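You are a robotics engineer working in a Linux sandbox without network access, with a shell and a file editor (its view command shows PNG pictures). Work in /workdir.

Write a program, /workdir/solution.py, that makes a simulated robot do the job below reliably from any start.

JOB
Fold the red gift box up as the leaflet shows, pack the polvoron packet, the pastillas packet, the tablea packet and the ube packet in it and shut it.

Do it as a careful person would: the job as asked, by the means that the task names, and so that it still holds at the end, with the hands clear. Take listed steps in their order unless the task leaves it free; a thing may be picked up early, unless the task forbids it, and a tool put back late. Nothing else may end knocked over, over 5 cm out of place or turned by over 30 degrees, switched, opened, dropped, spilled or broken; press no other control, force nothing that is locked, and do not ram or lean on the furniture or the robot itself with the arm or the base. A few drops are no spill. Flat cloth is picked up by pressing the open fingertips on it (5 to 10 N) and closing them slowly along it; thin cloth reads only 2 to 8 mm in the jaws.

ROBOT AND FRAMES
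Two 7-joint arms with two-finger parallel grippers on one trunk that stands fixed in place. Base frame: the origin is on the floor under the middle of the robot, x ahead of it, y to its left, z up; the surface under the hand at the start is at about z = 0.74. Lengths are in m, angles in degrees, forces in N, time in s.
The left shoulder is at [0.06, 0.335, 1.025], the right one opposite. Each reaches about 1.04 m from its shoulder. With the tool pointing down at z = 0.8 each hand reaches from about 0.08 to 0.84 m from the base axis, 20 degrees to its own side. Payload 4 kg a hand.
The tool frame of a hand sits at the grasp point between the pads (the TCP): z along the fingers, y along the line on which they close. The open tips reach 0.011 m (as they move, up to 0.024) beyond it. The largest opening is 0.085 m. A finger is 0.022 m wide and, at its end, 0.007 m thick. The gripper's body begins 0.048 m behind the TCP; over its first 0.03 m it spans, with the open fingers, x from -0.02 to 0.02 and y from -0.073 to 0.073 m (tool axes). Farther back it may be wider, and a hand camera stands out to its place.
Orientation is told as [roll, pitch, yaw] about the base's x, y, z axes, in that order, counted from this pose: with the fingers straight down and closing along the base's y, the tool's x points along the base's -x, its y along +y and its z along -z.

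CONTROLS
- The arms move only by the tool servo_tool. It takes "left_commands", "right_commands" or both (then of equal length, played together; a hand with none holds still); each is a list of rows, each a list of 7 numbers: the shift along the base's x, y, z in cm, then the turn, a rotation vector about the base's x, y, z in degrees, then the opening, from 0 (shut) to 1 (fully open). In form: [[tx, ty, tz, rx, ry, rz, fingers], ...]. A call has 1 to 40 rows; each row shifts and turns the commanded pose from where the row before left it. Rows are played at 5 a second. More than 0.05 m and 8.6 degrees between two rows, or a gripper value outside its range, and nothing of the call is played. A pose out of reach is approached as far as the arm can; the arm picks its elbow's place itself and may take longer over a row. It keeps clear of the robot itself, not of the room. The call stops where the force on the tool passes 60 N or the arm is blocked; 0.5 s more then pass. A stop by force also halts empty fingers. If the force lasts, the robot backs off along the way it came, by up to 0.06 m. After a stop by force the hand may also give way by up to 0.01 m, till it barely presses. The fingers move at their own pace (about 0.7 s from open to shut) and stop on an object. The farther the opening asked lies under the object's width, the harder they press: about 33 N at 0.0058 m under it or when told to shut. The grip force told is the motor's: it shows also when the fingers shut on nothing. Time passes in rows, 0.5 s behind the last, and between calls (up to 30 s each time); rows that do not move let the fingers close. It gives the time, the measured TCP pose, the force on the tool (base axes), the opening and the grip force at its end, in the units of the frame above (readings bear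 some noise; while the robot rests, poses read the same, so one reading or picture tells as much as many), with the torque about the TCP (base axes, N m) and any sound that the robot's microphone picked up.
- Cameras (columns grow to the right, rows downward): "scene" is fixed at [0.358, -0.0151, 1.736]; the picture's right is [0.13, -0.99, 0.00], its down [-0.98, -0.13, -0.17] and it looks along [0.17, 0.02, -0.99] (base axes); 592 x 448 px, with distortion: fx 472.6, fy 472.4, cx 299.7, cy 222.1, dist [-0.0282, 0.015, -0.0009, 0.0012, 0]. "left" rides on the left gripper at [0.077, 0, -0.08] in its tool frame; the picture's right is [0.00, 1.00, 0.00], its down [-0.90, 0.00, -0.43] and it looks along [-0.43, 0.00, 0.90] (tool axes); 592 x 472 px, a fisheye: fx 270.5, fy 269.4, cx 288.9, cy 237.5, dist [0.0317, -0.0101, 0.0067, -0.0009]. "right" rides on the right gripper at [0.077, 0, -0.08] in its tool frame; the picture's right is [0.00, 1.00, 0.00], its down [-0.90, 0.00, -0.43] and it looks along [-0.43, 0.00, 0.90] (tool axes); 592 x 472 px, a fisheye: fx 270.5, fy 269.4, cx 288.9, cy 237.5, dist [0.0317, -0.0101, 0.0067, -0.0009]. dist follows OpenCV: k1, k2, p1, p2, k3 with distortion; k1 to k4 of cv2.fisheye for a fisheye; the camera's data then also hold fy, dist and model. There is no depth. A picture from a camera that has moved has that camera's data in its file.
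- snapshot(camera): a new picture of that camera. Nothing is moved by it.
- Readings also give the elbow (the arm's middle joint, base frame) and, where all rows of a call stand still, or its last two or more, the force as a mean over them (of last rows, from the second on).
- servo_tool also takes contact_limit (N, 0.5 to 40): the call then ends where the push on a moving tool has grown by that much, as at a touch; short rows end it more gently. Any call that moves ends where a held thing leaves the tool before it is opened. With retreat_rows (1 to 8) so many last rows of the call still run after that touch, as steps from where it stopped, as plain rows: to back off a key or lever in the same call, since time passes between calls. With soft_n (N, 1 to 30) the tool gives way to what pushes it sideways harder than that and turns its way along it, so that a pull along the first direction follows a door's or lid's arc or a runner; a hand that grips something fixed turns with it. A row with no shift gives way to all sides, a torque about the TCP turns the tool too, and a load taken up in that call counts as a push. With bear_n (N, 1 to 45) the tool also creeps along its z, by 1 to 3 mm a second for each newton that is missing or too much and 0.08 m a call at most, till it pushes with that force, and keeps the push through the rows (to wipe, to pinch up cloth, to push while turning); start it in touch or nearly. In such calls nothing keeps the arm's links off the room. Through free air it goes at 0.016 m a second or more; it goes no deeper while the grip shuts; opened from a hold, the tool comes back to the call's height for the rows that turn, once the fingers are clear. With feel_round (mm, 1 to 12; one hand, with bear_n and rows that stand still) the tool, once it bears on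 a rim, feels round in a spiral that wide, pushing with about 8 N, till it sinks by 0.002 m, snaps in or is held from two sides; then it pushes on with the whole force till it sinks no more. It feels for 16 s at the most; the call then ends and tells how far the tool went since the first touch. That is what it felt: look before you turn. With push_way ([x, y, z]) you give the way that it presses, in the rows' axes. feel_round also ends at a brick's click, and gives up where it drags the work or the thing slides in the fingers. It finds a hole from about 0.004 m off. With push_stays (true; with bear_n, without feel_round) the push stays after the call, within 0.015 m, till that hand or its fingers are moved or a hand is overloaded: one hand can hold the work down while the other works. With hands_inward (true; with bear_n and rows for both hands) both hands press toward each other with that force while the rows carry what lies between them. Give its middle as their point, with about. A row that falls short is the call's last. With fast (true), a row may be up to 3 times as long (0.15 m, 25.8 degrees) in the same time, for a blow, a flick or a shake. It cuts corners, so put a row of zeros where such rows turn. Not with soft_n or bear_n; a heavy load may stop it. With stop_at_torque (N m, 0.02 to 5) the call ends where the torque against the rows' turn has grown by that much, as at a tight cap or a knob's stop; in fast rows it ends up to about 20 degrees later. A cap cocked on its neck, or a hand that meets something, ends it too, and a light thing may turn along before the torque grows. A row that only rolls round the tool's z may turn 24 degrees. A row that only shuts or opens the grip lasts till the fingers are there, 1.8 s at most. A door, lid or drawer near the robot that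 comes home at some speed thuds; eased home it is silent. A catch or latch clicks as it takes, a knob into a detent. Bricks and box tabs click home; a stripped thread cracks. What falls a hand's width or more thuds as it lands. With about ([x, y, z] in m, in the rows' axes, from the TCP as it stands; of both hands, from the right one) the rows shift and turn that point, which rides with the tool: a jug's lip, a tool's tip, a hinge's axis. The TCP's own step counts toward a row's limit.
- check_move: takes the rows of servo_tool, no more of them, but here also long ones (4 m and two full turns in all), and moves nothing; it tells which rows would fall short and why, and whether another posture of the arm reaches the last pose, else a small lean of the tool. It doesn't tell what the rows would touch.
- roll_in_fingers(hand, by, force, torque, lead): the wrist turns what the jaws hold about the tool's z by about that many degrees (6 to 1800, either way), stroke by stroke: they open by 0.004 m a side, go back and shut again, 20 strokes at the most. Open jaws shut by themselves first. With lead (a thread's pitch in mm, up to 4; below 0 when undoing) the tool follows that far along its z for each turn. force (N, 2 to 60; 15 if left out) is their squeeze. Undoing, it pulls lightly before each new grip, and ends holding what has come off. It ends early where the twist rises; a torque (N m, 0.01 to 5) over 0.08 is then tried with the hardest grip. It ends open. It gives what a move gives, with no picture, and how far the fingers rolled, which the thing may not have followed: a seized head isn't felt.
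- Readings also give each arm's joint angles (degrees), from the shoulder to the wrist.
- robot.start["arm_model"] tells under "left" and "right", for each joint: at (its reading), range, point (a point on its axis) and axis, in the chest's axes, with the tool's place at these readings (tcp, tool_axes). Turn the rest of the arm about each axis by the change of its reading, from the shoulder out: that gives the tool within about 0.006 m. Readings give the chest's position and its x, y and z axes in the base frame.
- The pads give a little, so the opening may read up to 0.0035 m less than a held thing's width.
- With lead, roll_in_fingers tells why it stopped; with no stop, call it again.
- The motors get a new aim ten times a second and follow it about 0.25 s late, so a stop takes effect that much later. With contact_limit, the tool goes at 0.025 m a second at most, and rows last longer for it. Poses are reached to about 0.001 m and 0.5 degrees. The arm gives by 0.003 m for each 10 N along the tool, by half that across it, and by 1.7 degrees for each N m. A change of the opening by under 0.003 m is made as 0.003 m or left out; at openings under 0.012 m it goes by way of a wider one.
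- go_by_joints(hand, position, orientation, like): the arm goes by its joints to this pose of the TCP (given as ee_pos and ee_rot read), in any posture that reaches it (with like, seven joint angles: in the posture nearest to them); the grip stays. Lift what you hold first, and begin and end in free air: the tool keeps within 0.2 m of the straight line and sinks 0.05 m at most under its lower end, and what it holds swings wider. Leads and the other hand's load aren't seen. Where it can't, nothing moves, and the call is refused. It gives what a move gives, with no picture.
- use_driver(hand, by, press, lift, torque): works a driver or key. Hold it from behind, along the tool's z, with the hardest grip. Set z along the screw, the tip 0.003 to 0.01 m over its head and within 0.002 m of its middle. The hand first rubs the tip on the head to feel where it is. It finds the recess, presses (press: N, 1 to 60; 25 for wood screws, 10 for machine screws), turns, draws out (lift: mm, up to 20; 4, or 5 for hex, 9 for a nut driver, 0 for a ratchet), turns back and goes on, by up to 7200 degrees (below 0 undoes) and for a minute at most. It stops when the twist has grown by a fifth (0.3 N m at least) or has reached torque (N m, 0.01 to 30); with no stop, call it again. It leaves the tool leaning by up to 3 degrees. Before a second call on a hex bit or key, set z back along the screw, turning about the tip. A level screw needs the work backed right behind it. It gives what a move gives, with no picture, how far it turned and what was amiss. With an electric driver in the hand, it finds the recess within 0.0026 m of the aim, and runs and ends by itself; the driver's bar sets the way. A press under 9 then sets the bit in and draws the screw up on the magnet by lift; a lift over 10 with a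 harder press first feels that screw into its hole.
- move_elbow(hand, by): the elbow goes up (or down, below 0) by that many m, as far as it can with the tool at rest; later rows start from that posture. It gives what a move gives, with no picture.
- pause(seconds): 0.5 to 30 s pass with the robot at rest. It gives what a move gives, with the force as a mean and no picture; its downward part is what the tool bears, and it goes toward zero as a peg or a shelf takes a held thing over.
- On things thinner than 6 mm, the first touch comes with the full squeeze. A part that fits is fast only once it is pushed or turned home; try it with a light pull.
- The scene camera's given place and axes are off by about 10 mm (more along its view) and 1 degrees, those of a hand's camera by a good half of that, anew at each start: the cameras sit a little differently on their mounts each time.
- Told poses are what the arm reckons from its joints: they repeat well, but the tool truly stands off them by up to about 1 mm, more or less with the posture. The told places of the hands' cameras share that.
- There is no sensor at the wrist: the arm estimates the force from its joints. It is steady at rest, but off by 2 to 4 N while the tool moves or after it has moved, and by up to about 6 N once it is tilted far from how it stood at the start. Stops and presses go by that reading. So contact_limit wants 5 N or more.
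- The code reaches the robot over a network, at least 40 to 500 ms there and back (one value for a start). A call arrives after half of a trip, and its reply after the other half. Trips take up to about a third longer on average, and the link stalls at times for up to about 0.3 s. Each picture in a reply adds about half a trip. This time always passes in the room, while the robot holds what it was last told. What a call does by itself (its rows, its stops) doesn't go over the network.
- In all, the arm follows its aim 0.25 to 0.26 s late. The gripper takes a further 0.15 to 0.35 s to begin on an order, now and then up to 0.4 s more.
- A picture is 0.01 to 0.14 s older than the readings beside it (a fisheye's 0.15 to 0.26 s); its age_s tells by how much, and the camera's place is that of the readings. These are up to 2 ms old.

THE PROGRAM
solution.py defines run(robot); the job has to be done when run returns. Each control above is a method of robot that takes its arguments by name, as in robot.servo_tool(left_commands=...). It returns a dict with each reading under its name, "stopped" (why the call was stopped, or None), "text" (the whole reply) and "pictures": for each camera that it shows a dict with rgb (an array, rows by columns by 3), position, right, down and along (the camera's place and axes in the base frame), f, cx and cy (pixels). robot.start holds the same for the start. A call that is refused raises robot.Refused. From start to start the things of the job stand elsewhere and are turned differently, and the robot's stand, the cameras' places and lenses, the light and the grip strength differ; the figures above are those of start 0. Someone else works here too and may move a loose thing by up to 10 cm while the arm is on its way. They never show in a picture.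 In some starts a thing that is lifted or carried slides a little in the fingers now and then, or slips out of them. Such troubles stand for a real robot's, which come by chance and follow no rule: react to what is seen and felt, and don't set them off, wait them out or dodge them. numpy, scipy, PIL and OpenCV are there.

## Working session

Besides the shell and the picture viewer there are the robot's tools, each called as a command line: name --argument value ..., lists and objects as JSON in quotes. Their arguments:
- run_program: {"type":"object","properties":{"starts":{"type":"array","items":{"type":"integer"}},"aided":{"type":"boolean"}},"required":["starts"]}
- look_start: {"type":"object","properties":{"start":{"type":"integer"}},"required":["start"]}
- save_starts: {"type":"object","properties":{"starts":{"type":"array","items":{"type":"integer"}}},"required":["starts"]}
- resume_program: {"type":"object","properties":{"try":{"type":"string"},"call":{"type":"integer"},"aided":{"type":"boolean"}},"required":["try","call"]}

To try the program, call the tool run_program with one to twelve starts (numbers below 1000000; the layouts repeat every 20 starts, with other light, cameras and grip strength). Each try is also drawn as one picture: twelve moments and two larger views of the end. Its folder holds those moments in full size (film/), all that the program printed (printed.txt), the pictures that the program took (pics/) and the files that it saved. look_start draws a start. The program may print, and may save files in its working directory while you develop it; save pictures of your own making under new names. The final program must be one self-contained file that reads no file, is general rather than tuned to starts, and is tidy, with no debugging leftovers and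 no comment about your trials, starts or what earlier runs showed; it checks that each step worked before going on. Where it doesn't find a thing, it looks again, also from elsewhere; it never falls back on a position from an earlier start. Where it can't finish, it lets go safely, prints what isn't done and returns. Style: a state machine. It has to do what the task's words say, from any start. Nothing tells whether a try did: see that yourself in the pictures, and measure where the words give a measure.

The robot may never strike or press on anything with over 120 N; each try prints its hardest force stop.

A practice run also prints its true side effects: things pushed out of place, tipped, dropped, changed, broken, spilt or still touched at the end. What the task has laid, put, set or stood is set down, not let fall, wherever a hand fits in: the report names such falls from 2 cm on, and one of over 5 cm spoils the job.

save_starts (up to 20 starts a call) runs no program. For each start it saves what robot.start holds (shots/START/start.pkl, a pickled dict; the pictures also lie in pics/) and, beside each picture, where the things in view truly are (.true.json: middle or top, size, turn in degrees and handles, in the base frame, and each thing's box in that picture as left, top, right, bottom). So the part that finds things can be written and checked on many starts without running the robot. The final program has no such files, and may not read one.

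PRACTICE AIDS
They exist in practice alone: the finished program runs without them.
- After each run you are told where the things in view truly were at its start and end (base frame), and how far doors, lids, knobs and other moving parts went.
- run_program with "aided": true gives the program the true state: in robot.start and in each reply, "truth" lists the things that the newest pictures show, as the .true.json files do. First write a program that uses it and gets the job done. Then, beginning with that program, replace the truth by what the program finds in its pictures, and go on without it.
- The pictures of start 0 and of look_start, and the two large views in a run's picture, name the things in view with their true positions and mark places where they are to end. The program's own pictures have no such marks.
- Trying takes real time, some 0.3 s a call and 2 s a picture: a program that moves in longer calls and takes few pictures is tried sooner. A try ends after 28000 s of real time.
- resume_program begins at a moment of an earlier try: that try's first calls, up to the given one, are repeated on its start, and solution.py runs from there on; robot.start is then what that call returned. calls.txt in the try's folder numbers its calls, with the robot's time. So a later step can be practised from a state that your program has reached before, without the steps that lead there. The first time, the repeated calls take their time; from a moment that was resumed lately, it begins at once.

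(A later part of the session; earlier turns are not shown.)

run_program --starts '[130,131,132,133,134,135,136,137,138,139]'

```text
start 130: the program ran to its end; ended at 716 s after 349 calls; force stops 0; side effects: none; picture: runs/095_start130/film.png
truly, at the start (base frame, m): red gift box middle [0.417, -0.008, 0.741], turned -120.0 degrees; polvoron packet middle [0.422, 0.264, 0.751], turned -91.0 degrees; red gift box inside top [0.421, -0.01, 0.743], turned -120.0 degrees; pastillas packet middle [0.534, 0.246, 0.75], turned -105.0 degrees; tablea packet middle [0.388, -0.314, 0.752], turned -80.0 degrees; ube packet middle [0.511, -0.325, 0.749], turned -77.0 degrees; red gift box right lid wing middle [0.52, -0.19, 0.741], turned to 0.0 degrees (shut 90.0, open 0.0); red gift box right back ear middle [0.436, -0.153, 0.741], turned to 0.0 degrees (shut 90.0, open 0.0); red gift box left front ear middle [0.399, 0.138, 0.741], turned to -0.0 degrees (shut 90.0, open 0.0); red gift box lid middle [0.572, -0.098, 0.741], turned to -0.0 degrees (shut 90.0, open 0.0); red gift box left wall top middle [0.498, 0.13, 0.741], turned to 0.0 degrees (shut 90.0, open 0.0); red gift box left inner wall middle [0.515, 0.16, 0.741], turned to 0.0 degrees (shut 90.0, open 0.0); red gift box right wall top middle [0.336, -0.146, 0.741], turned to 0.0 degrees (shut 90.0, open 0.0); red gift box right inner wall middle [0.319, -0.175, 0.741], turned to 0.0 degrees (shut 90.0, open 0.0); red gift box left outer wall middle [0.48, 0.1, 0.741], turned to -0.0 degrees (shut 90.0, open 0.0); red gift box right outer wall middle [0.354, -0.116, 0.741], turned to -0.0 degrees (shut 90.0, open 0.0)
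truly, at the end (base frame, m): red gift box left wall top middle [0.478, 0.089, 0.805], turned to 89.3 degrees (shut 90.0, open 0.0); red gift box right wall top middle [0.479, -0.092, 0.805], turned to 86.5 degrees (shut 90.0, open 0.0); red gift box left outer wall middle [0.478, 0.092, 0.773], turned to 89.6 degrees (shut 90.0, open 0.0); red gift box right outer wall middle [0.479, -0.095, 0.773], turned to 89.6 degrees (shut 90.0, open 0.0); red gift box left lid wing middle [0.479, 0.08, 0.779], turned to 91.2 degrees (shut 90.0, open 0.0); red gift box right lid wing middle [0.48, -0.083, 0.779], turned to 91.1 degrees (shut 90.0, open 0.0); red gift box left inner wall middle [0.478, 0.085, 0.774], turned to 90.1 degrees (shut 90.0, open 0.0); red gift box right inner wall middle [0.479, -0.088, 0.774], turned to 92.9 degrees (shut 90.0, open 0.0); red gift box lid middle [0.479, -0.001, 0.802], turned to 91.3 degrees (shut 90.0, open 0.0); red gift box back wall middle [0.537, -0.001, 0.773], turned to 91.0 degrees (shut 90.0, open 0.0); red gift box front wall middle [0.419, -0.001, 0.773], turned to 89.4 degrees (shut 90.0, open 0.0); box leaflet middle [0.849, 0.009, 0.873], turned -88.0 degrees
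truly, parts that move: red gift box right lid wing turns from 90 (shut) to 0 (open) degrees: 0 at the start, -1.7 to 172 on the way, 91.1 at the end; red gift box right back ear turns from 90 (shut) to 0 (open) degrees: 0 at the start, -32.6 to 155.5 on the way, 89.5 at the end; red gift box left front ear turns from 90 (shut) to 0 (open) degrees: -0 at the start, -0 to 161.8 on the way, 89.5 at the end; red gift box lid turns from 90 (shut) to 0 (open) degrees: -0 at the start, -43.1 to 91.3 on the way, 91.3 at the end; red gift box left wall top turns from 90 (shut) to 0 (open) degrees: 0 at the start, -0.1 to 98.1 on the way, 89.3 at the end; red gift box left inner wall turns from 90 (shut) to 0 (open) degrees: 0 at the start, 0 to 108.3 on the way, 90.1 at the end; red gift box right wall top turns from 90 (shut) to 0 (open) degrees: 0 at the start, -0.1 to 98.3 on the way, 86.5 at the end; red gift box right inner wall turns from 90 (shut) to 0 (open) degrees: 0 at the start, 0 to 110 on the way, 92.9 at the end
pack: the packet is not in the fingers
The box is folded, packed and shut.

start 131: the program ran to its end; ended at 815 s after 372 calls; force stops 0; side effects: none; picture: runs/095_start131/film.png
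truly, at the start (base frame, m): red gift box middle [0.429, -0.093, 0.741], turned -86.0 degrees; polvoron packet middle [0.377, 0.235, 0.751], turned -96.0 degrees; red gift box inside top [0.433, -0.093, 0.743], turned -86.0 degrees; pastillas packet middle [0.52, 0.2, 0.75], turned -90.0 degrees; tablea packet middle [0.404, -0.392, 0.752], turned -71.0 degrees; ube packet middle [0.533, -0.369, 0.749], turned -78.0 degrees; red gift box left back ear middle [0.51, 0.029, 0.741], turned to 0.0 degrees (shut 90.0, open 0.0); red gift box left lid wing middle [0.601, 0.024, 0.741], turned to 0.0 degrees (shut 90.0, open 0.0); red gift box left inner wall middle [0.416, 0.101, 0.741], turned to 0.0 degrees (shut 90.0, open 0.0); red gift box left wall top middle [0.418, 0.067, 0.741], turned to 0.0 degrees (shut 90.0, open 0.0); red gift box left outer wall middle [0.42, 0.032, 0.741], turned to -0.0 degrees (shut 90.0, open 0.0); red gift box right inner wall middle [0.442, -0.287, 0.741], turned to 0.0 degrees (shut 90.0, open 0.0); red gift box right wall top middle [0.44, -0.252, 0.741], turned to 0.0 degrees (shut 90.0, open 0.0); red gift box right outer wall middle [0.437, -0.218, 0.741], turned to -0.0 degrees (shut 90.0, open 0.0); red gift box back wall middle [0.519, -0.087, 0.741], turned to -0.0 degrees (shut 90.0, open 0.0); red gift box right back ear middle [0.526, -0.203, 0.741], turned to 0.0 degrees (shut 90.0, open 0.0)
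truly, at the end (base frame, m): red gift box left wall top middle [0.476, 0.089, 0.804], turned to 91.4 degrees (shut 90.0, open 0.0); red gift box right wall top middle [0.478, -0.092, 0.805], turned to 89.4 degrees (shut 90.0, open 0.0); red gift box left outer wall middle [0.476, 0.092, 0.773], turned to 89.6 degrees (shut 90.0, open 0.0); red gift box right outer wall middle [0.478, -0.095, 0.773], turned to 89.6 degrees (shut 90.0, open 0.0); red gift box left lid wing middle [0.477, 0.079, 0.779], turned to 92.1 degrees (shut 90.0, open 0.0); red gift box right lid wing middle [0.479, -0.083, 0.779], turned to 92.1 degrees (shut 90.0, open 0.0); red gift box left inner wall middle [0.476, 0.085, 0.773], turned to 87.9 degrees (shut 90.0, open 0.0); red gift box right inner wall middle [0.478, -0.088, 0.774], turned to 89.9 degrees (shut 90.0, open 0.0); red gift box lid middle [0.478, -0.002, 0.802], turned to 91.1 degrees (shut 90.0, open 0.0); red gift box back wall middle [0.536, -0.001, 0.773], turned to 91.2 degrees (shut 90.0, open 0.0); red gift box tuck flap middle [0.421, -0.002, 0.772], turned to 88.5 degrees (shut 90.0, open 0.0); red gift box front wall middle [0.418, -0.002, 0.773], turned to 89.2 degrees (shut 90.0, open 0.0); box leaflet middle [0.824, -0.041, 0.873], turned -81.0 degrees
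truly, parts that move: red gift box left back ear turns from 90 (shut) to 0 (open) degrees: 0 at the start, -11.5 to 160.7 on the way, 89.5 at the end; red gift box left lid wing turns from 90 (shut) to 0 (open) degrees: 0 at the start, -1.5 to 172 on the way, 92.1 at the end; red gift box left inner wall turns from 90 (shut) to 0 (open) degrees: 0 at the start, 0 to 100.1 on the way, 87.9 at the end; red gift box left wall top turns from 90 (shut) to 0 (open) degrees: 0 at the start, 0 to 98.8 on the way, 91.4 at the end; red gift box left outer wall turns from 90 (shut) to 0 (open) degrees: -0 at the start, -0 to 90.4 on the way, 89.6 at the end; red gift box right inner wall turns from 90 (shut) to 0 (open) degrees: 0 at the start, 0 to 99.2 on the way, 89.9 at the end; red gift box right wall top turns from 90 (shut) to 0 (open) degrees: 0 at the start, -0.1 to 98.6 on the way, 89.4 at the end; red gift box right outer wall turns from 90 (shut) to 0 (open) degrees: -0 at the start, -0 to 90.4 on the way, 89.6 at the end
The box is folded, packed and shut.

start 132: the program ran to its end; ended at 696 s after 362 calls; force stops 0; side effects: none; picture: runs/095_start132/film.png
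truly, at the start (base frame, m): red gift box middle [0.429, 0.021, 0.741], turned -61.0 degrees; polvoron packet middle [0.406, 0.324, 0.751], turned -89.0 degrees; red gift box inside top [0.433, 0.023, 0.743], turned -61.0 degrees; pastillas packet middle [0.547, 0.298, 0.75], turned -68.0 degrees; tablea packet middle [0.416, -0.26, 0.752], turned -84.0 degrees; ube packet middle [0.52, -0.262, 0.749], turned -93.0 degrees; red gift box left lid wing middle [0.537, 0.2, 0.741], turned to 0.0 degrees (shut 90.0, open 0.0); red gift box left back ear middle [0.452, 0.166, 0.741], turned to 0.0 degrees (shut 90.0, open 0.0); red gift box right inner wall middle [0.523, -0.149, 0.741], turned to 0.0 degrees (shut 90.0, open 0.0); red gift box right wall top middle [0.506, -0.119, 0.741], turned to 0.0 degrees (shut 90.0, open 0.0); red gift box right outer wall middle [0.489, -0.088, 0.741], turned to -0.0 degrees (shut 90.0, open 0.0); red gift box right front ear middle [0.407, -0.123, 0.741], turned to -0.0 degrees (shut 90.0, open 0.0); red gift box left inner wall middle [0.336, 0.192, 0.741], turned to 0.0 degrees (shut 90.0, open 0.0); red gift box lid middle [0.587, 0.108, 0.741], turned to -0.0 degrees (shut 90.0, open 0.0); red gift box left wall top middle [0.352, 0.162, 0.741], turned to 0.0 degrees (shut 90.0, open 0.0); red gift box left outer wall middle [0.369, 0.131, 0.741], turned to -0.0 degrees (shut 90.0, open 0.0)
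truly, at the end (base frame, m): red gift box left wall top middle [0.473, 0.09, 0.805], turned to 86.7 degrees (shut 90.0, open 0.0); red gift box right wall top middle [0.475, -0.09, 0.805], turned to 87.3 degrees (shut 90.0, open 0.0); red gift box left outer wall middle [0.473, 0.094, 0.773], turned to 89.6 degrees (shut 90.0, open 0.0); red gift box right outer wall middle [0.475, -0.093, 0.773], turned to 89.6 degrees (shut 90.0, open 0.0); red gift box left lid wing middle [0.473, 0.082, 0.779], turned to 90.8 degrees (shut 90.0, open 0.0); red gift box left inner wall middle [0.473, 0.087, 0.774], turned to 92.7 degrees (shut 90.0, open 0.0); red gift box right inner wall middle [0.474, -0.086, 0.774], turned to 92.0 degrees (shut 90.0, open 0.0); red gift box right lid wing middle [0.475, -0.08, 0.779], turned to 93.6 degrees (shut 90.0, open 0.0); red gift box lid middle [0.474, 0.0, 0.802], turned to 91.1 degrees (shut 90.0, open 0.0); red gift box back wall middle [0.532, 0.001, 0.773], turned to 91.2 degrees (shut 90.0, open 0.0); red gift box tuck flap middle [0.417, 0.0, 0.772], turned to 88.5 degrees (shut 90.0, open 0.0); red gift box front wall middle [0.414, 0.0, 0.773], turned to 89.2 degrees (shut 90.0, open 0.0); box leaflet middle [0.863, 0.0, 0.873], turned -94.0 degrees
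truly, parts that move: red gift box left lid wing turns from 90 (shut) to 0 (open) degrees: 0 at the start, -1.6 to 172 on the way, 90.8 at the end; red gift box left back ear turns from 90 (shut) to 0 (open) degrees: 0 at the start, -33.1 to 155.7 on the way, 89.5 at the end; red gift box right inner wall turns from 90 (shut) to 0 (open) degrees: 0 at the start, 0 to 101.4 on the way, 92 at the end; red gift box right wall top turns from 90 (shut) to 0 (open) degrees: 0 at the start, 0 to 98.8 on the way, 87.3 at the end; red gift box right outer wall turns from 90 (shut) to 0 (open) degrees: -0 at the start, -0 to 90.4 on the way, 89.6 at the end; red gift box right front ear turns from 90 (shut) to 0 (open) degrees: -0 at the start, -0 to 163.4 on the way, 89.5 at the end; red gift box left inner wall turns from 90 (shut) to 0 (open) degrees: 0 at the start, 0 to 110.2 on the way, 92.7 at the end; red gift box lid turns from 90 (shut) to 0 (open) degrees: -0 at the start, -41.8 to 91.1 on the way, 91.1 at the end
pack: the packet is not in the fingers
The box is folded, packed and shut.

start 133: the program ran to its end; ended at 665 s after 331 calls; force stops 0; side effects: none; picture: runs/095_start133/film.png
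truly, at the start (base frame, m): red gift box middle [0.485, 0.007, 0.741], turned -73.0 degrees; polvoron packet middle [0.427, 0.299, 0.751], turned -102.0 degrees; red gift box inside top [0.489, 0.008, 0.743], turned -73.0 degrees; pastillas packet middle [0.563, 0.249, 0.75], turned -120.0 degrees; tablea packet middle [0.451, -0.318, 0.752], turned -115.0 degrees; ube packet middle [0.607, -0.337, 0.749], turned -78.0 degrees; red gift box left back ear middle [0.538, 0.144, 0.741], turned to 0.0 degrees (shut 90.0, open 0.0); red gift box left wall top middle [0.44, 0.16, 0.741], turned to 0.0 degrees (shut 90.0, open 0.0); red gift box left outer wall middle [0.45, 0.127, 0.741], turned to -0.0 degrees (shut 90.0, open 0.0); red gift box left inner wall middle [0.43, 0.193, 0.741], turned to 0.0 degrees (shut 90.0, open 0.0); red gift box left lid wing middle [0.628, 0.159, 0.741], turned to 0.0 degrees (shut 90.0, open 0.0); red gift box right inner wall middle [0.541, -0.179, 0.741], turned to 0.0 degrees (shut 90.0, open 0.0); red gift box right wall top middle [0.531, -0.146, 0.741], turned to 0.0 degrees (shut 90.0, open 0.0); red gift box back wall middle [0.572, 0.033, 0.741], turned to -0.0 degrees (shut 90.0, open 0.0); red gift box right outer wall middle [0.521, -0.113, 0.741], turned to -0.0 degrees (shut 90.0, open 0.0); red gift box left front ear middle [0.367, 0.093, 0.741], turned to -0.0 degrees (shut 90.0, open 0.0)
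truly, at the end (base frame, m): red gift box left wall top middle [0.48, 0.087, 0.805], turned to 87.9 degrees (shut 90.0, open 0.0); red gift box right wall top middle [0.479, -0.093, 0.805], turned to 89.1 degrees (shut 90.0, open 0.0); red gift box left outer wall middle [0.48, 0.091, 0.773], turned to 89.6 degrees (shut 90.0, open 0.0); red gift box right outer wall middle [0.479, -0.096, 0.773], turned to 89.6 degrees (shut 90.0, open 0.0); red gift box left lid wing middle [0.481, 0.079, 0.779], turned to 91.5 degrees (shut 90.0, open 0.0); red gift box right lid wing middle [0.48, -0.084, 0.779], turned to 90.6 degrees (shut 90.0, open 0.0); red gift box left inner wall middle [0.48, 0.084, 0.774], turned to 91.5 degrees (shut 90.0, open 0.0); red gift box right inner wall middle [0.479, -0.089, 0.774], turned to 90.3 degrees (shut 90.0, open 0.0); red gift box lid middle [0.48, -0.003, 0.802], turned to 91.3 degrees (shut 90.0, open 0.0); red gift box back wall middle [0.538, -0.003, 0.773], turned to 91.0 degrees (shut 90.0, open 0.0); red gift box tuck flap middle [0.423, -0.002, 0.772], turned to 88.3 degrees (shut 90.0, open 0.0); red gift box front wall middle [0.42, -0.002, 0.773], turned to 89.4 degrees (shut 90.0, open 0.0)
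truly, parts that move: red gift box left back ear turns from 90 (shut) to 0 (open) degrees: 0 at the start, -31.2 to 155 on the way, 89.5 at the end; red gift box left wall top turns from 90 (shut) to 0 (open) degrees: 0 at the start, 0 to 98.1 on the way, 87.9 at the end; red gift box left outer wall turns from 90 (shut) to 0 (open) degrees: -0 at the start, -0 to 90.4 on the way, 89.6 at the end; red gift box left inner wall turns from 90 (shut) to 0 (open) degrees: 0 at the start, -0.1 to 109.3 on the way, 91.5 at the end; red gift box left lid wing turns from 90 (shut) to 0 (open) degrees: 0 at the start, -3.1 to 171.3 on the way, 91.5 at the end; red gift box right inner wall turns from 90 (shut) to 0 (open) degrees: 0 at the start, 0 to 99.3 on the way, 90.3 at the end; red gift box right wall top turns from 90 (shut) to 0 (open) degrees: 0 at the start, 0 to 98.7 on the way, 89.1 at the end; red gift box back wall turns from 90 (shut) to 0 (open) degrees: -0 at the start, -0.6 to 146.7 on the way, 91 at the end
The box is folded, packed and shut.

start 134: the program ran to its end; ended at 654 s after 338 calls; force stops 0; side effects: none; picture: runs/095_start134/film.png
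truly, at the start (base frame, m): red gift box middle [0.506, 0.009, 0.741], turned -81.0 degrees; polvoron packet middle [0.523, 0.308, 0.751], turned -90.0 degrees; red gift box inside top [0.51, 0.009, 0.743], turned -81.0 degrees; pastillas packet middle [0.651, 0.298, 0.75], turned -63.0 degrees; tablea packet middle [0.496, -0.282, 0.752], turned -84.0 degrees; ube packet middle [0.629, -0.246, 0.749], turned -93.0 degrees; red gift box left wall top middle [0.481, 0.167, 0.741], turned to 0.0 degrees (shut 90.0, open 0.0); red gift box left inner wall middle [0.475, 0.2, 0.741], turned to 0.0 degrees (shut 90.0, open 0.0); red gift box left outer wall middle [0.486, 0.132, 0.741], turned to -0.0 degrees (shut 90.0, open 0.0); red gift box left back ear middle [0.576, 0.138, 0.741], turned to 0.0 degrees (shut 90.0, open 0.0); red gift box right inner wall middle [0.538, -0.183, 0.741], turned to 0.0 degrees (shut 90.0, open 0.0); red gift box right wall top middle [0.532, -0.149, 0.741], turned to 0.0 degrees (shut 90.0, open 0.0); red gift box left front ear middle [0.4, 0.109, 0.741], turned to -0.0 degrees (shut 90.0, open 0.0); red gift box right outer wall middle [0.527, -0.114, 0.741], turned to -0.0 degrees (shut 90.0, open 0.0); red gift box right front ear middle [0.437, -0.12, 0.741], turned to -0.0 degrees (shut 90.0, open 0.0); red gift box left lid wing middle [0.667, 0.142, 0.741], turned to 0.0 degrees (shut 90.0, open 0.0)
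truly, at the end (base frame, m): red gift box middle [0.491, -0.004, 0.741], turned -90.0 degrees; red gift box left wall top middle [0.49, 0.086, 0.805], turned to 88.2 degrees (shut 90.0, open 0.0); red gift box right wall top middle [0.491, -0.094, 0.805], turned to 88.0 degrees (shut 90.0, open 0.0); red gift box left outer wall middle [0.49, 0.089, 0.773], turned to 89.6 degrees (shut 90.0, open 0.0); red gift box right outer wall middle [0.491, -0.098, 0.773], turned to 89.6 degrees (shut 90.0, open 0.0); red gift box left lid wing middle [0.491, 0.077, 0.779], turned to 92.8 degrees (shut 90.0, open 0.0); red gift box left inner wall middle [0.49, 0.082, 0.774], turned to 91.1 degrees (shut 90.0, open 0.0); red gift box right lid wing middle [0.492, -0.085, 0.779], turned to 91.9 degrees (shut 90.0, open 0.0); red gift box right inner wall middle [0.491, -0.091, 0.774], turned to 91.4 degrees (shut 90.0, open 0.0); red gift box lid middle [0.491, -0.004, 0.802], turned to 91.2 degrees (shut 90.0, open 0.0); red gift box back wall middle [0.549, -0.004, 0.773], turned to 91.1 degrees (shut 90.0, open 0.0); red gift box tuck flap middle [0.434, -0.004, 0.772], turned to 88.4 degrees (shut 90.0, open 0.0); red gift box front wall middle [0.431, -0.004, 0.773], turned to 89.2 degrees (shut 90.0, open 0.0)
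truly, parts that move: red gift box left wall top turns from 90 (shut) to 0 (open) degrees: 0 at the start, 0 to 96.7 on the way, 88.2 at the end; red gift box left inner wall turns from 90 (shut) to 0 (open) degrees: 0 at the start, 0 to 109.9 on the way, 91.1 at the end; red gift box left outer wall turns from 90 (shut) to 0 (open) degrees: -0 at the start, -0 to 90.4 on the way, 89.6 at the end; red gift box left back ear turns from 90 (shut) to 0 (open) degrees: 0 at the start, -32.6 to 157.6 on the way, 89.5 at the end; red gift box right inner wall turns from 90 (shut) to 0 (open) degrees: 0 at the start, 0 to 109.9 on the way, 91.4 at the end; red gift box right wall top turns from 90 (shut) to 0 (open) degrees: 0 at the start, 0 to 98.3 on the way, 88 at the end; red gift box left front ear turns from 90 (shut) to 0 (open) degrees: -0 at the start, -0 to 165.5 on the way, 89.5 at the end; red gift box right outer wall turns from 90 (shut) to 0 (open) degrees: -0 at the start, -0 to 90.4 on the way, 89.6 at the end
The box is folded, packed and shut.

start 135: the program ran to its end; ended at 660 s after 331 calls; force stops 0; side effects: none; picture: runs/095_start135/film.png
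truly, at the start (base frame, m): red gift box middle [0.446, -0.003, 0.741], turned -51.0 degrees; polvoron packet middle [0.454, 0.28, 0.751], turned -105.0 degrees; red gift box inside top [0.449, -0.001, 0.743], turned -51.0 degrees; pastillas packet middle [0.594, 0.297, 0.75], turned -82.0 degrees; tablea packet middle [0.47, -0.318, 0.752], turned -94.0 degrees; ube packet middle [0.572, -0.293, 0.749], turned -99.0 degrees; red gift box right inner wall middle [0.568, -0.155, 0.741], turned to 0.0 degrees (shut 90.0, open 0.0); red gift box right wall top middle [0.546, -0.128, 0.741], turned to 0.0 degrees (shut 90.0, open 0.0); red gift box right front ear middle [0.449, -0.15, 0.741], turned to -0.0 degrees (shut 90.0, open 0.0); red gift box right outer wall middle [0.524, -0.101, 0.741], turned to -0.0 degrees (shut 90.0, open 0.0); red gift box left lid wing middle [0.521, 0.191, 0.741], turned to 0.0 degrees (shut 90.0, open 0.0); red gift box left back ear middle [0.443, 0.143, 0.741], turned to 0.0 degrees (shut 90.0, open 0.0); red gift box right back ear middle [0.588, -0.038, 0.741], turned to 0.0 degrees (shut 90.0, open 0.0); red gift box lid middle [0.586, 0.109, 0.741], turned to -0.0 degrees (shut 90.0, open 0.0); red gift box front wall middle [0.376, -0.06, 0.741], turned to 0.0 degrees (shut 90.0, open 0.0); red gift box back wall middle [0.517, 0.053, 0.741], turned to -0.0 degrees (shut 90.0, open 0.0)
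truly, at the end (base frame, m): red gift box left wall top middle [0.488, 0.087, 0.805], turned to 90.2 degrees (shut 90.0, open 0.0); red gift box right wall top middle [0.485, -0.093, 0.805], turned to 87.1 degrees (shut 90.0, open 0.0); red gift box left outer wall middle [0.488, 0.091, 0.773], turned to 89.6 degrees (shut 90.0, open 0.0); red gift box right outer wall middle [0.485, -0.096, 0.773], turned to 89.6 degrees (shut 90.0, open 0.0); red gift box left lid wing middle [0.489, 0.079, 0.779], turned to 91.0 degrees (shut 90.0, open 0.0); red gift box right lid wing middle [0.485, -0.085, 0.779], turned to 90.5 degrees (shut 90.0, open 0.0); red gift box left inner wall middle [0.488, 0.084, 0.773], turned to 89.1 degrees (shut 90.0, open 0.0); red gift box right inner wall middle [0.485, -0.089, 0.774], turned to 92.3 degrees (shut 90.0, open 0.0); red gift box lid middle [0.487, -0.003, 0.802], turned to 91.2 degrees (shut 90.0, open 0.0); red gift box back wall middle [0.545, -0.004, 0.773], turned to 91.1 degrees (shut 90.0, open 0.0); red gift box tuck flap middle [0.43, -0.002, 0.772], turned to 88.4 degrees (shut 90.0, open 0.0); red gift box front wall middle [0.427, -0.002, 0.773], turned to 89.3 degrees (shut 90.0, open 0.0)
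truly, parts that move: red gift box right inner wall turns from 90 (shut) to 0 (open) degrees: 0 at the start, 0 to 109.7 on the way, 92.3 at the end; red gift box right wall top turns from 90 (shut) to 0 (open) degrees: 0 at the start, -0.1 to 98.7 on the way, 87.1 at the end; red gift box right front ear turns from 90 (shut) to 0 (open) degrees: -0 at the start, -0 to 164.7 on the way, 89.5 at the end; red gift box right outer wall turns from 90 (shut) to 0 (open) degrees: -0 at the start, -0 to 90.4 on the way, 89.6 at the end; red gift box left lid wing turns from 90 (shut) to 0 (open) degrees: 0 at the start, -1.1 to 172 on the way, 91 at the end; red gift box left back ear turns from 90 (shut) to 0 (open) degrees: 0 at the start, -9.8 to 160.5 on the way, 89.5 at the end; red gift box right back ear turns from 90 (shut) to 0 (open) degrees: 0 at the start, -31.8 to 156.4 on the way, 89.5 at the end; red gift box lid turns from 90 (shut) to 0 (open) degrees: -0 at the start, -40 to 91.2 on the way, 91.2 at the end
The box is folded, packed and shut.

start 136: the program ran to its end; ended at 747 s after 390 calls; force stops 0; side effects: none; picture: runs/095_start136/film.png
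truly, at the start (base frame, m): red gift box middle [0.342, 0.099, 0.741], turned -111.0 degrees; polvoron packet middle [0.375, 0.387, 0.751], turned -98.0 degrees; red gift box inside top [0.346, 0.098, 0.743], turned -111.0 degrees; pastillas packet middle [0.5, 0.387, 0.75], turned -115.0 degrees; tablea packet middle [0.37, -0.21, 0.752], turned -79.0 degrees; ube packet middle [0.496, -0.181, 0.749], turned -76.0 degrees; red gift box right back ear middle [0.385, -0.041, 0.741], turned to 0.0 degrees (shut 90.0, open 0.0); red gift box right outer wall middle [0.298, -0.018, 0.741], turned to -0.0 degrees (shut 90.0, open 0.0); red gift box right wall top middle [0.286, -0.05, 0.741], turned to 0.0 degrees (shut 90.0, open 0.0); red gift box right lid wing middle [0.474, -0.063, 0.741], turned to 0.0 degrees (shut 90.0, open 0.0); red gift box right inner wall middle [0.274, -0.083, 0.741], turned to 0.0 degrees (shut 90.0, open 0.0); red gift box back wall middle [0.427, 0.067, 0.741], turned to -0.0 degrees (shut 90.0, open 0.0); red gift box lid middle [0.51, 0.036, 0.741], turned to -0.0 degrees (shut 90.0, open 0.0); red gift box right front ear middle [0.218, 0.022, 0.741], turned to -0.0 degrees (shut 90.0, open 0.0); red gift box front wall middle [0.258, 0.131, 0.741], turned to 0.0 degrees (shut 90.0, open 0.0); red gift box left inner wall middle [0.41, 0.281, 0.741], turned to 0.0 degrees (shut 90.0, open 0.0)
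truly, at the end (base frame, m): red gift box right wall top middle [0.472, -0.088, 0.805], turned to 89.1 degrees (shut 90.0, open 0.0); red gift box left wall top middle [0.47, 0.092, 0.805], turned to 87.9 degrees (shut 90.0, open 0.0); red gift box right outer wall middle [0.473, -0.091, 0.773], turned to 89.6 degrees (shut 90.0, open 0.0); red gift box left outer wall middle [0.47, 0.096, 0.773], turned to 89.6 degrees (shut 90.0, open 0.0); red gift box right lid wing middle [0.473, -0.08, 0.779], turned to 90.1 degrees (shut 90.0, open 0.0); red gift box right inner wall middle [0.472, -0.084, 0.774], turned to 90.3 degrees (shut 90.0, open 0.0); red gift box left lid wing middle [0.47, 0.084, 0.779], turned to 91.2 degrees (shut 90.0, open 0.0); red gift box left inner wall middle [0.47, 0.089, 0.774], turned to 91.5 degrees (shut 90.0, open 0.0); red gift box lid middle [0.471, 0.002, 0.802], turned to 91.1 degrees (shut 90.0, open 0.0); red gift box back wall middle [0.529, 0.003, 0.773], turned to 91.2 degrees (shut 90.0, open 0.0); red gift box tuck flap middle [0.415, 0.001, 0.772], turned to 88.5 degrees (shut 90.0, open 0.0); red gift box front wall middle [0.412, 0.001, 0.773], turned to 89.2 degrees (shut 90.0, open 0.0); box leaflet middle [0.772, 0.057, 0.873], turned -97.0 degrees
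truly, parts that move: red gift box right back ear turns from 90 (shut) to 0 (open) degrees: 0 at the start, -7.2 to 160.2 on the way, 89.5 at the end; red gift box right outer wall turns from 90 (shut) to 0 (open) degrees: -0 at the start, -0 to 90.4 on the way, 89.6 at the end; red gift box right wall top turns from 90 (shut) to 0 (open) degrees: 0 at the start, 0 to 98.9 on the way, 89.1 at the end; red gift box right lid wing turns from 90 (shut) to 0 (open) degrees: 0 at the start, -0.7 to 166.9 on the way, 90.1 at the end; red gift box right inner wall turns from 90 (shut) to 0 (open) degrees: 0 at the start, 0 to 109.3 on the way, 90.3 at the end; red gift box back wall turns from 90 (shut) to 0 (open) degrees: -0 at the start, -0.6 to 144.7 on the way, 91.2 at the end; red gift box lid turns from 90 (shut) to 0 (open) degrees: -0 at the start, -37.3 to 91.1 on the way, 91.1 at the end; red gift box right front ear turns from 90 (shut) to 0 (open) degrees: -0 at the start, -0.1 to 165.2 on the way, 89.5 at the end
ears: a pose was out of reach
pack: the packet is not in the fingers
The box is folded, packed and shut.

start 137: the program ran to its end; ended at 645 s after 336 calls; force stops 0; side effects: none; picture: runs/095_start137/film.png
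truly, at the start (base frame, m): red gift box middle [0.359, 0.045, 0.741], turned -113.0 degrees; polvoron packet middle [0.333, 0.332, 0.751], turned -94.0 degrees; red gift box inside top [0.362, 0.044, 0.743], turned -113.0 degrees; pastillas packet middle [0.478, 0.337, 0.75], turned -81.0 degrees; tablea packet middle [0.352, -0.267, 0.752], turned -83.0 degrees; ube packet middle [0.51, -0.28, 0.749], turned -107.0 degrees; red gift box left inner wall middle [0.435, 0.224, 0.741], turned to 0.0 degrees (shut 90.0, open 0.0); red gift box left wall top middle [0.422, 0.192, 0.741], turned to 0.0 degrees (shut 90.0, open 0.0); red gift box left outer wall middle [0.408, 0.16, 0.741], turned to -0.0 degrees (shut 90.0, open 0.0); red gift box right lid wing middle [0.483, -0.123, 0.741], turned to 0.0 degrees (shut 90.0, open 0.0); red gift box left back ear middle [0.486, 0.117, 0.741], turned to 0.0 degrees (shut 90.0, open 0.0); red gift box right back ear middle [0.395, -0.097, 0.741], turned to 0.0 degrees (shut 90.0, open 0.0); red gift box left front ear middle [0.322, 0.187, 0.741], turned to -0.0 degrees (shut 90.0, open 0.0); red gift box tuck flap middle [0.602, -0.059, 0.741], turned to -0.0 degrees (shut 90.0, open 0.0); red gift box lid middle [0.524, -0.025, 0.741], turned to -0.0 degrees (shut 90.0, open 0.0); red gift box left lid wing middle [0.566, 0.071, 0.741], turned to 0.0 degrees (shut 90.0, open 0.0)
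truly, at the end (base frame, m): red gift box right wall top middle [0.496, -0.086, 0.805], turned to 88.5 degrees (shut 90.0, open 0.0); red gift box left wall top middle [0.493, 0.094, 0.805], turned to 87.0 degrees (shut 90.0, open 0.0); red gift box right outer wall middle [0.496, -0.09, 0.773], turned to 89.6 degrees (shut 90.0, open 0.0); red gift box left outer wall middle [0.493, 0.097, 0.773], turned to 89.6 degrees (shut 90.0, open 0.0); red gift box right lid wing middle [0.497, -0.077, 0.779], turned to 91.3 degrees (shut 90.0, open 0.0); red gift box left lid wing middle [0.494, 0.086, 0.779], turned to 91.1 degrees (shut 90.0, open 0.0); red gift box right inner wall middle [0.496, -0.082, 0.774], turned to 90.9 degrees (shut 90.0, open 0.0); red gift box left inner wall middle [0.493, 0.09, 0.774], turned to 92.4 degrees (shut 90.0, open 0.0); red gift box lid middle [0.495, 0.004, 0.802], turned to 91.5 degrees (shut 90.0, open 0.0); red gift box back wall middle [0.553, 0.005, 0.773], turned to 90.8 degrees (shut 90.0, open 0.0); red gift box front wall middle [0.435, 0.003, 0.773], turned to 89.6 degrees (shut 90.0, open 0.0); box leaflet middle [0.778, 0.023, 0.873], turned -93.0 degrees
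truly, parts that move: red gift box left inner wall turns from 90 (shut) to 0 (open) degrees: 0 at the start, 0 to 101.4 on the way, 92.4 at the end; red gift box left wall top turns from 90 (shut) to 0 (open) degrees: 0 at the start, 0 to 97.8 on the way, 87 at the end; red gift box left outer wall turns from 90 (shut) to 0 (open) degrees: -0 at the start, -0 to 90.4 on the way, 89.6 at the end; red gift box right lid wing turns from 90 (shut) to 0 (open) degrees: 0 at the start, -1.1 to 172 on the way, 91.3 at the end; red gift box left back ear turns from 90 (shut) to 0 (open) degrees: 0 at the start, -32.8 to 158.1 on the way, 89.5 at the end; red gift box right back ear turns from 90 (shut) to 0 (open) degrees: 0 at the start, -13.2 to 162.6 on the way, 89.5 at the end; red gift box left front ear turns from 90 (shut) to 0 (open) degrees: -0 at the start, -0 to 162.6 on the way, 89.5 at the end; red gift box tuck flap turns from 90 (shut) to 0 (open) degrees: -0 at the start, -0 to 112 on the way, 88.1 at the end
The box is folded, packed and shut.

start 138: the program ran to its end; ended at 629 s after 329 calls; force stops 0; side effects: none; picture: runs/095_start138/film.png
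truly, at the start (base frame, m): red gift box middle [0.387, -0.063, 0.741], turned -60.0 degrees; polvoron packet middle [0.357, 0.241, 0.751], turned -90.0 degrees; red gift box inside top [0.39, -0.061, 0.743], turned -60.0 degrees; pastillas packet middle [0.48, 0.241, 0.75], turned -119.0 degrees; tablea packet middle [0.347, -0.374, 0.752], turned -112.0 degrees; ube packet middle [0.475, -0.356, 0.749], turned -102.0 degrees; red gift box right inner wall middle [0.483, -0.232, 0.741], turned to 0.0 degrees (shut 90.0, open 0.0); red gift box left lid wing middle [0.491, 0.117, 0.741], turned to 0.0 degrees (shut 90.0, open 0.0); red gift box left back ear middle [0.406, 0.082, 0.741], turned to 0.0 degrees (shut 90.0, open 0.0); red gift box right wall top middle [0.466, -0.202, 0.741], turned to 0.0 degrees (shut 90.0, open 0.0); red gift box right front ear middle [0.367, -0.209, 0.741], turned to -0.0 degrees (shut 90.0, open 0.0); red gift box right outer wall middle [0.449, -0.172, 0.741], turned to -0.0 degrees (shut 90.0, open 0.0); red gift box left wall top middle [0.307, 0.075, 0.741], turned to 0.0 degrees (shut 90.0, open 0.0); red gift box left outer wall middle [0.325, 0.045, 0.741], turned to -0.0 degrees (shut 90.0, open 0.0); red gift box left inner wall middle [0.29, 0.105, 0.741], turned to 0.0 degrees (shut 90.0, open 0.0); red gift box lid middle [0.542, 0.026, 0.741], turned to -0.0 degrees (shut 90.0, open 0.0)
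truly, at the end (base frame, m): red gift box right wall top middle [0.492, -0.114, 0.805], turned to 89.2 degrees (shut 90.0, open 0.0); red gift box left wall top middle [0.489, 0.067, 0.805], turned to 86.4 degrees (shut 90.0, open 0.0); red gift box right outer wall middle [0.493, -0.117, 0.773], turned to 89.6 degrees (shut 90.0, open 0.0); red gift box left outer wall middle [0.489, 0.07, 0.773], turned to 89.6 degrees (shut 90.0, open 0.0); red gift box right lid wing middle [0.493, -0.105, 0.779], turned to 90.4 degrees (shut 90.0, open 0.0); red gift box left lid wing middle [0.49, 0.058, 0.779], turned to 91.3 degrees (shut 90.0, open 0.0); red gift box right inner wall middle [0.492, -0.11, 0.774], turned to 90.2 degrees (shut 90.0, open 0.0); red gift box left inner wall middle [0.489, 0.063, 0.774], turned to 92.9 degrees (shut 90.0, open 0.0); red gift box lid middle [0.491, -0.023, 0.802], turned to 91.2 degrees (shut 90.0, open 0.0); red gift box front wall middle [0.431, -0.025, 0.773], turned to 89.3 degrees (shut 90.0, open 0.0); red gift box back wall middle [0.549, -0.022, 0.773], turned to 91.1 degrees (shut 90.0, open 0.0); box leaflet middle [0.809, -0.041, 0.873], turned -90.0 degrees
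truly, parts that move: red gift box right inner wall turns from 90 (shut) to 0 (open) degrees: 0 at the start, 0 to 108.1 on the way, 90.2 at the end; red gift box left lid wing turns from 90 (shut) to 0 (open) degrees: 0 at the start, -1.7 to 172 on the way, 91.3 at the end; red gift box left back ear turns from 90 (shut) to 0 (open) degrees: 0 at the start, -7.6 to 160.2 on the way, 89.5 at the end; red gift box right wall top turns from 90 (shut) to 0 (open) degrees: 0 at the start, 0 to 98.5 on the way, 89.2 at the end; red gift box right front ear turns from 90 (shut) to 0 (open) degrees: -0 at the start, -0 to 163.6 on the way, 89.5 at the end; red gift box right outer wall turns from 90 (shut) to 0 (open) degrees: -0 at the start, -0 to 90.4 on the way, 89.6 at the end; red gift box left wall top turns from 90 (shut) to 0 (open) degrees: 0 at the start, 0 to 99.1 on the way, 86.4 at the end; red gift box left outer wall turns from 90 (shut) to 0 (open) degrees: -0 at the start, -0 to 90.4 on the way, 89.6 at the end
The box is folded, packed and shut.

start 139: the program ran to its end; ended at 712 s after 360 calls; force stops 0; side effects: none; picture: runs/095_start139/film.png
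truly, at the start (base frame, m): red gift box middle [0.44, -0.142, 0.741], turned -85.0 degrees; polvoron packet middle [0.464, 0.196, 0.751], turned -79.0 degrees; red gift box inside top [0.444, -0.142, 0.743], turned -85.0 degrees; pastillas packet middle [0.606, 0.179, 0.75], turned -76.0 degrees; tablea packet middle [0.473, -0.427, 0.752], turned -80.0 degrees; ube packet middle [0.608, -0.421, 0.749], turned -76.0 degrees; red gift box right inner wall middle [0.457, -0.336, 0.741], turned to 0.0 degrees (shut 90.0, open 0.0); red gift box right wall top middle [0.454, -0.301, 0.741], turned to 0.0 degrees (shut 90.0, open 0.0); red gift box right back ear middle [0.539, -0.25, 0.741], turned to 0.0 degrees (shut 90.0, open 0.0); red gift box right outer wall middle [0.451, -0.267, 0.741], turned to -0.0 degrees (shut 90.0, open 0.0); red gift box left inner wall middle [0.423, 0.051, 0.741], turned to 0.0 degrees (shut 90.0, open 0.0); red gift box left back ear middle [0.519, -0.019, 0.741], turned to 0.0 degrees (shut 90.0, open 0.0); red gift box left wall top middle [0.426, 0.017, 0.741], turned to 0.0 degrees (shut 90.0, open 0.0); red gift box right lid wing middle [0.629, -0.231, 0.741], turned to 0.0 degrees (shut 90.0, open 0.0); red gift box left lid wing middle [0.611, -0.022, 0.741], turned to 0.0 degrees (shut 90.0, open 0.0); red gift box right front ear middle [0.362, -0.266, 0.741], turned to -0.0 degrees (shut 90.0, open 0.0)
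truly, at the end (base frame, m): red gift box left wall top middle [0.474, 0.088, 0.804], turned to 91.2 degrees (shut 90.0, open 0.0); red gift box right wall top middle [0.473, -0.093, 0.805], turned to 86.3 degrees (shut 90.0, open 0.0); red gift box left outer wall middle [0.474, 0.091, 0.773], turned to 89.6 degrees (shut 90.0, open 0.0); red gift box right outer wall middle [0.473, -0.096, 0.773], turned to 89.6 degrees (shut 90.0, open 0.0); red gift box left lid wing middle [0.474, 0.079, 0.779], turned to 90.9 degrees (shut 90.0, open 0.0); red gift box right lid wing middle [0.474, -0.085, 0.779], turned to 89.1 degrees (shut 90.0, open 0.0); red gift box left inner wall middle [0.474, 0.084, 0.773], turned to 88.1 degrees (shut 90.0, open 0.0); red gift box right inner wall middle [0.473, -0.089, 0.774], turned to 93.1 degrees (shut 90.0, open 0.0); red gift box lid middle [0.474, -0.002, 0.802], turned to 91.3 degrees (shut 90.0, open 0.0); red gift box back wall middle [0.532, -0.002, 0.773], turned to 90.9 degrees (shut 90.0, open 0.0); red gift box tuck flap middle [0.417, -0.002, 0.772], turned to 88.2 degrees (shut 90.0, open 0.0); red gift box front wall middle [0.414, -0.002, 0.773], turned to 89.4 degrees (shut 90.0, open 0.0); box leaflet middle [0.89, -0.094, 0.873], turned -79.0 degrees
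truly, parts that move: red gift box right inner wall turns from 90 (shut) to 0 (open) degrees: 0 at the start, -0.1 to 110 on the way, 93.1 at the end; red gift box right wall top turns from 90 (shut) to 0 (open) degrees: 0 at the start, -0.1 to 97.6 on the way, 86.3 at the end; red gift box right back ear turns from 90 (shut) to 0 (open) degrees: 0 at the start, -31 to 156.8 on the way, 89.5 at the end; red gift box right outer wall turns from 90 (shut) to 0 (open) degrees: -0 at the start, -0 to 90.4 on the way, 89.6 at the end; red gift box left inner wall turns from 90 (shut) to 0 (open) degrees: 0 at the start, 0 to 100.5 on the way, 88.1 at the end; red gift box left back ear turns from 90 (shut) to 0 (open) degrees: 0 at the start, -7.3 to 158.7 on the way, 89.5 at the end; red gift box left wall top turns from 90 (shut) to 0 (open) degrees: 0 at the start, 0 to 98.4 on the way, 91.2 at the end; red gift box right lid wing turns from 90 (shut) to 0 (open) degrees: 0 at the start, -2 to 171.1 on the way, 89.1 at the end
pack: the packet is not in the fingers
The box is folded, packed and shut.
```

```bash
cd /workdir; cmp solution.py dev/solution_095.py && echo same; python3 - <<'E'
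import glob,cv2,numpy as np
top=[];bot=[]
for d in sorted(glob.glob('/workdir/runs/095_start*')):
    fs=sorted(glob.glob(d+'/pics/*.png'))
    im=cv2.imread(fs[-6])[20:250,170:420].copy(); cv2.putText(im,d[-3:],(3,14),0,.5,(255,255,255),1); top.append(im)
    im=cv2.resize(cv2.imread(sorted(glob.glob(d+'/film/*.png'))[-1]),(250,189),interpolation=cv2.INTER_AREA); bot.append(im)
cv2.imwrite('/workdir/dev/a.png',np.vstack([np.hstack(r[i:i+5]) for i in (0,5) for r in (top,bot)]))
E
```

```text
same
```

View /workdir/dev/a.png

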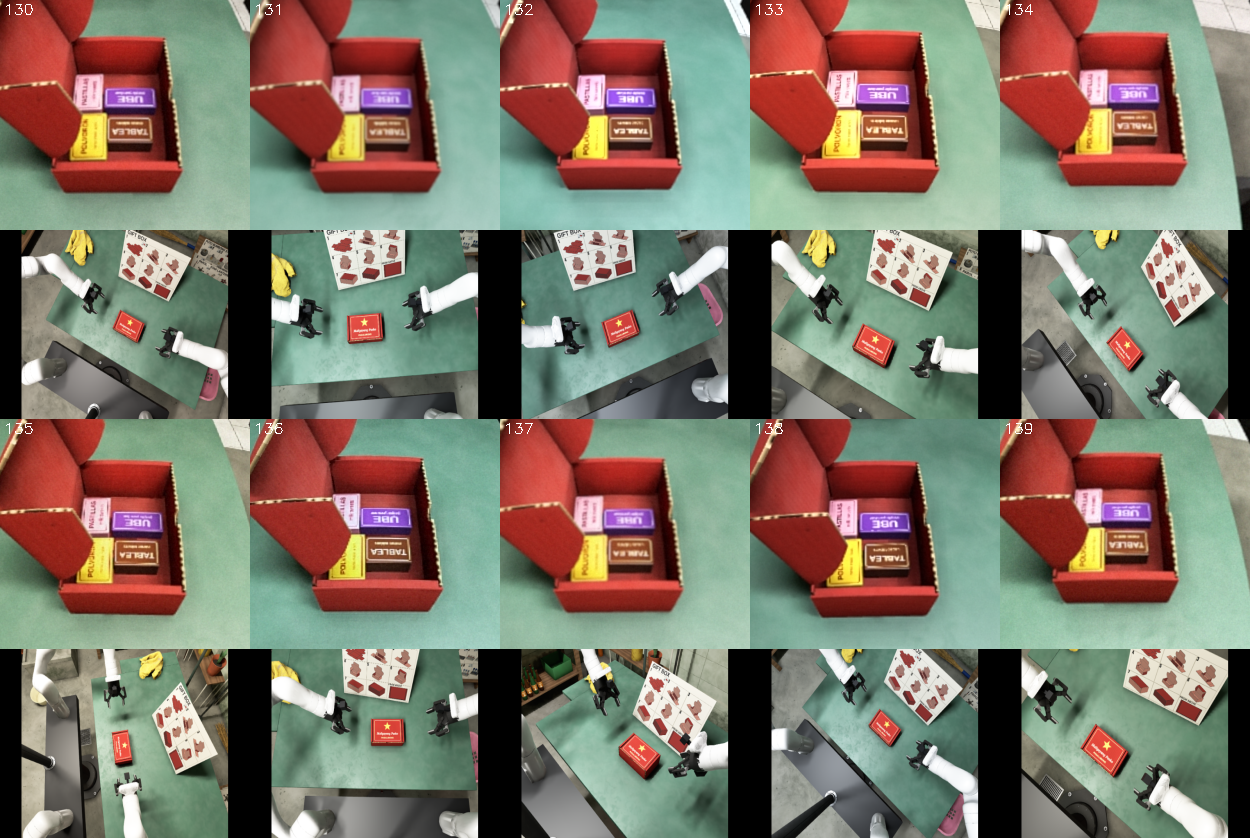

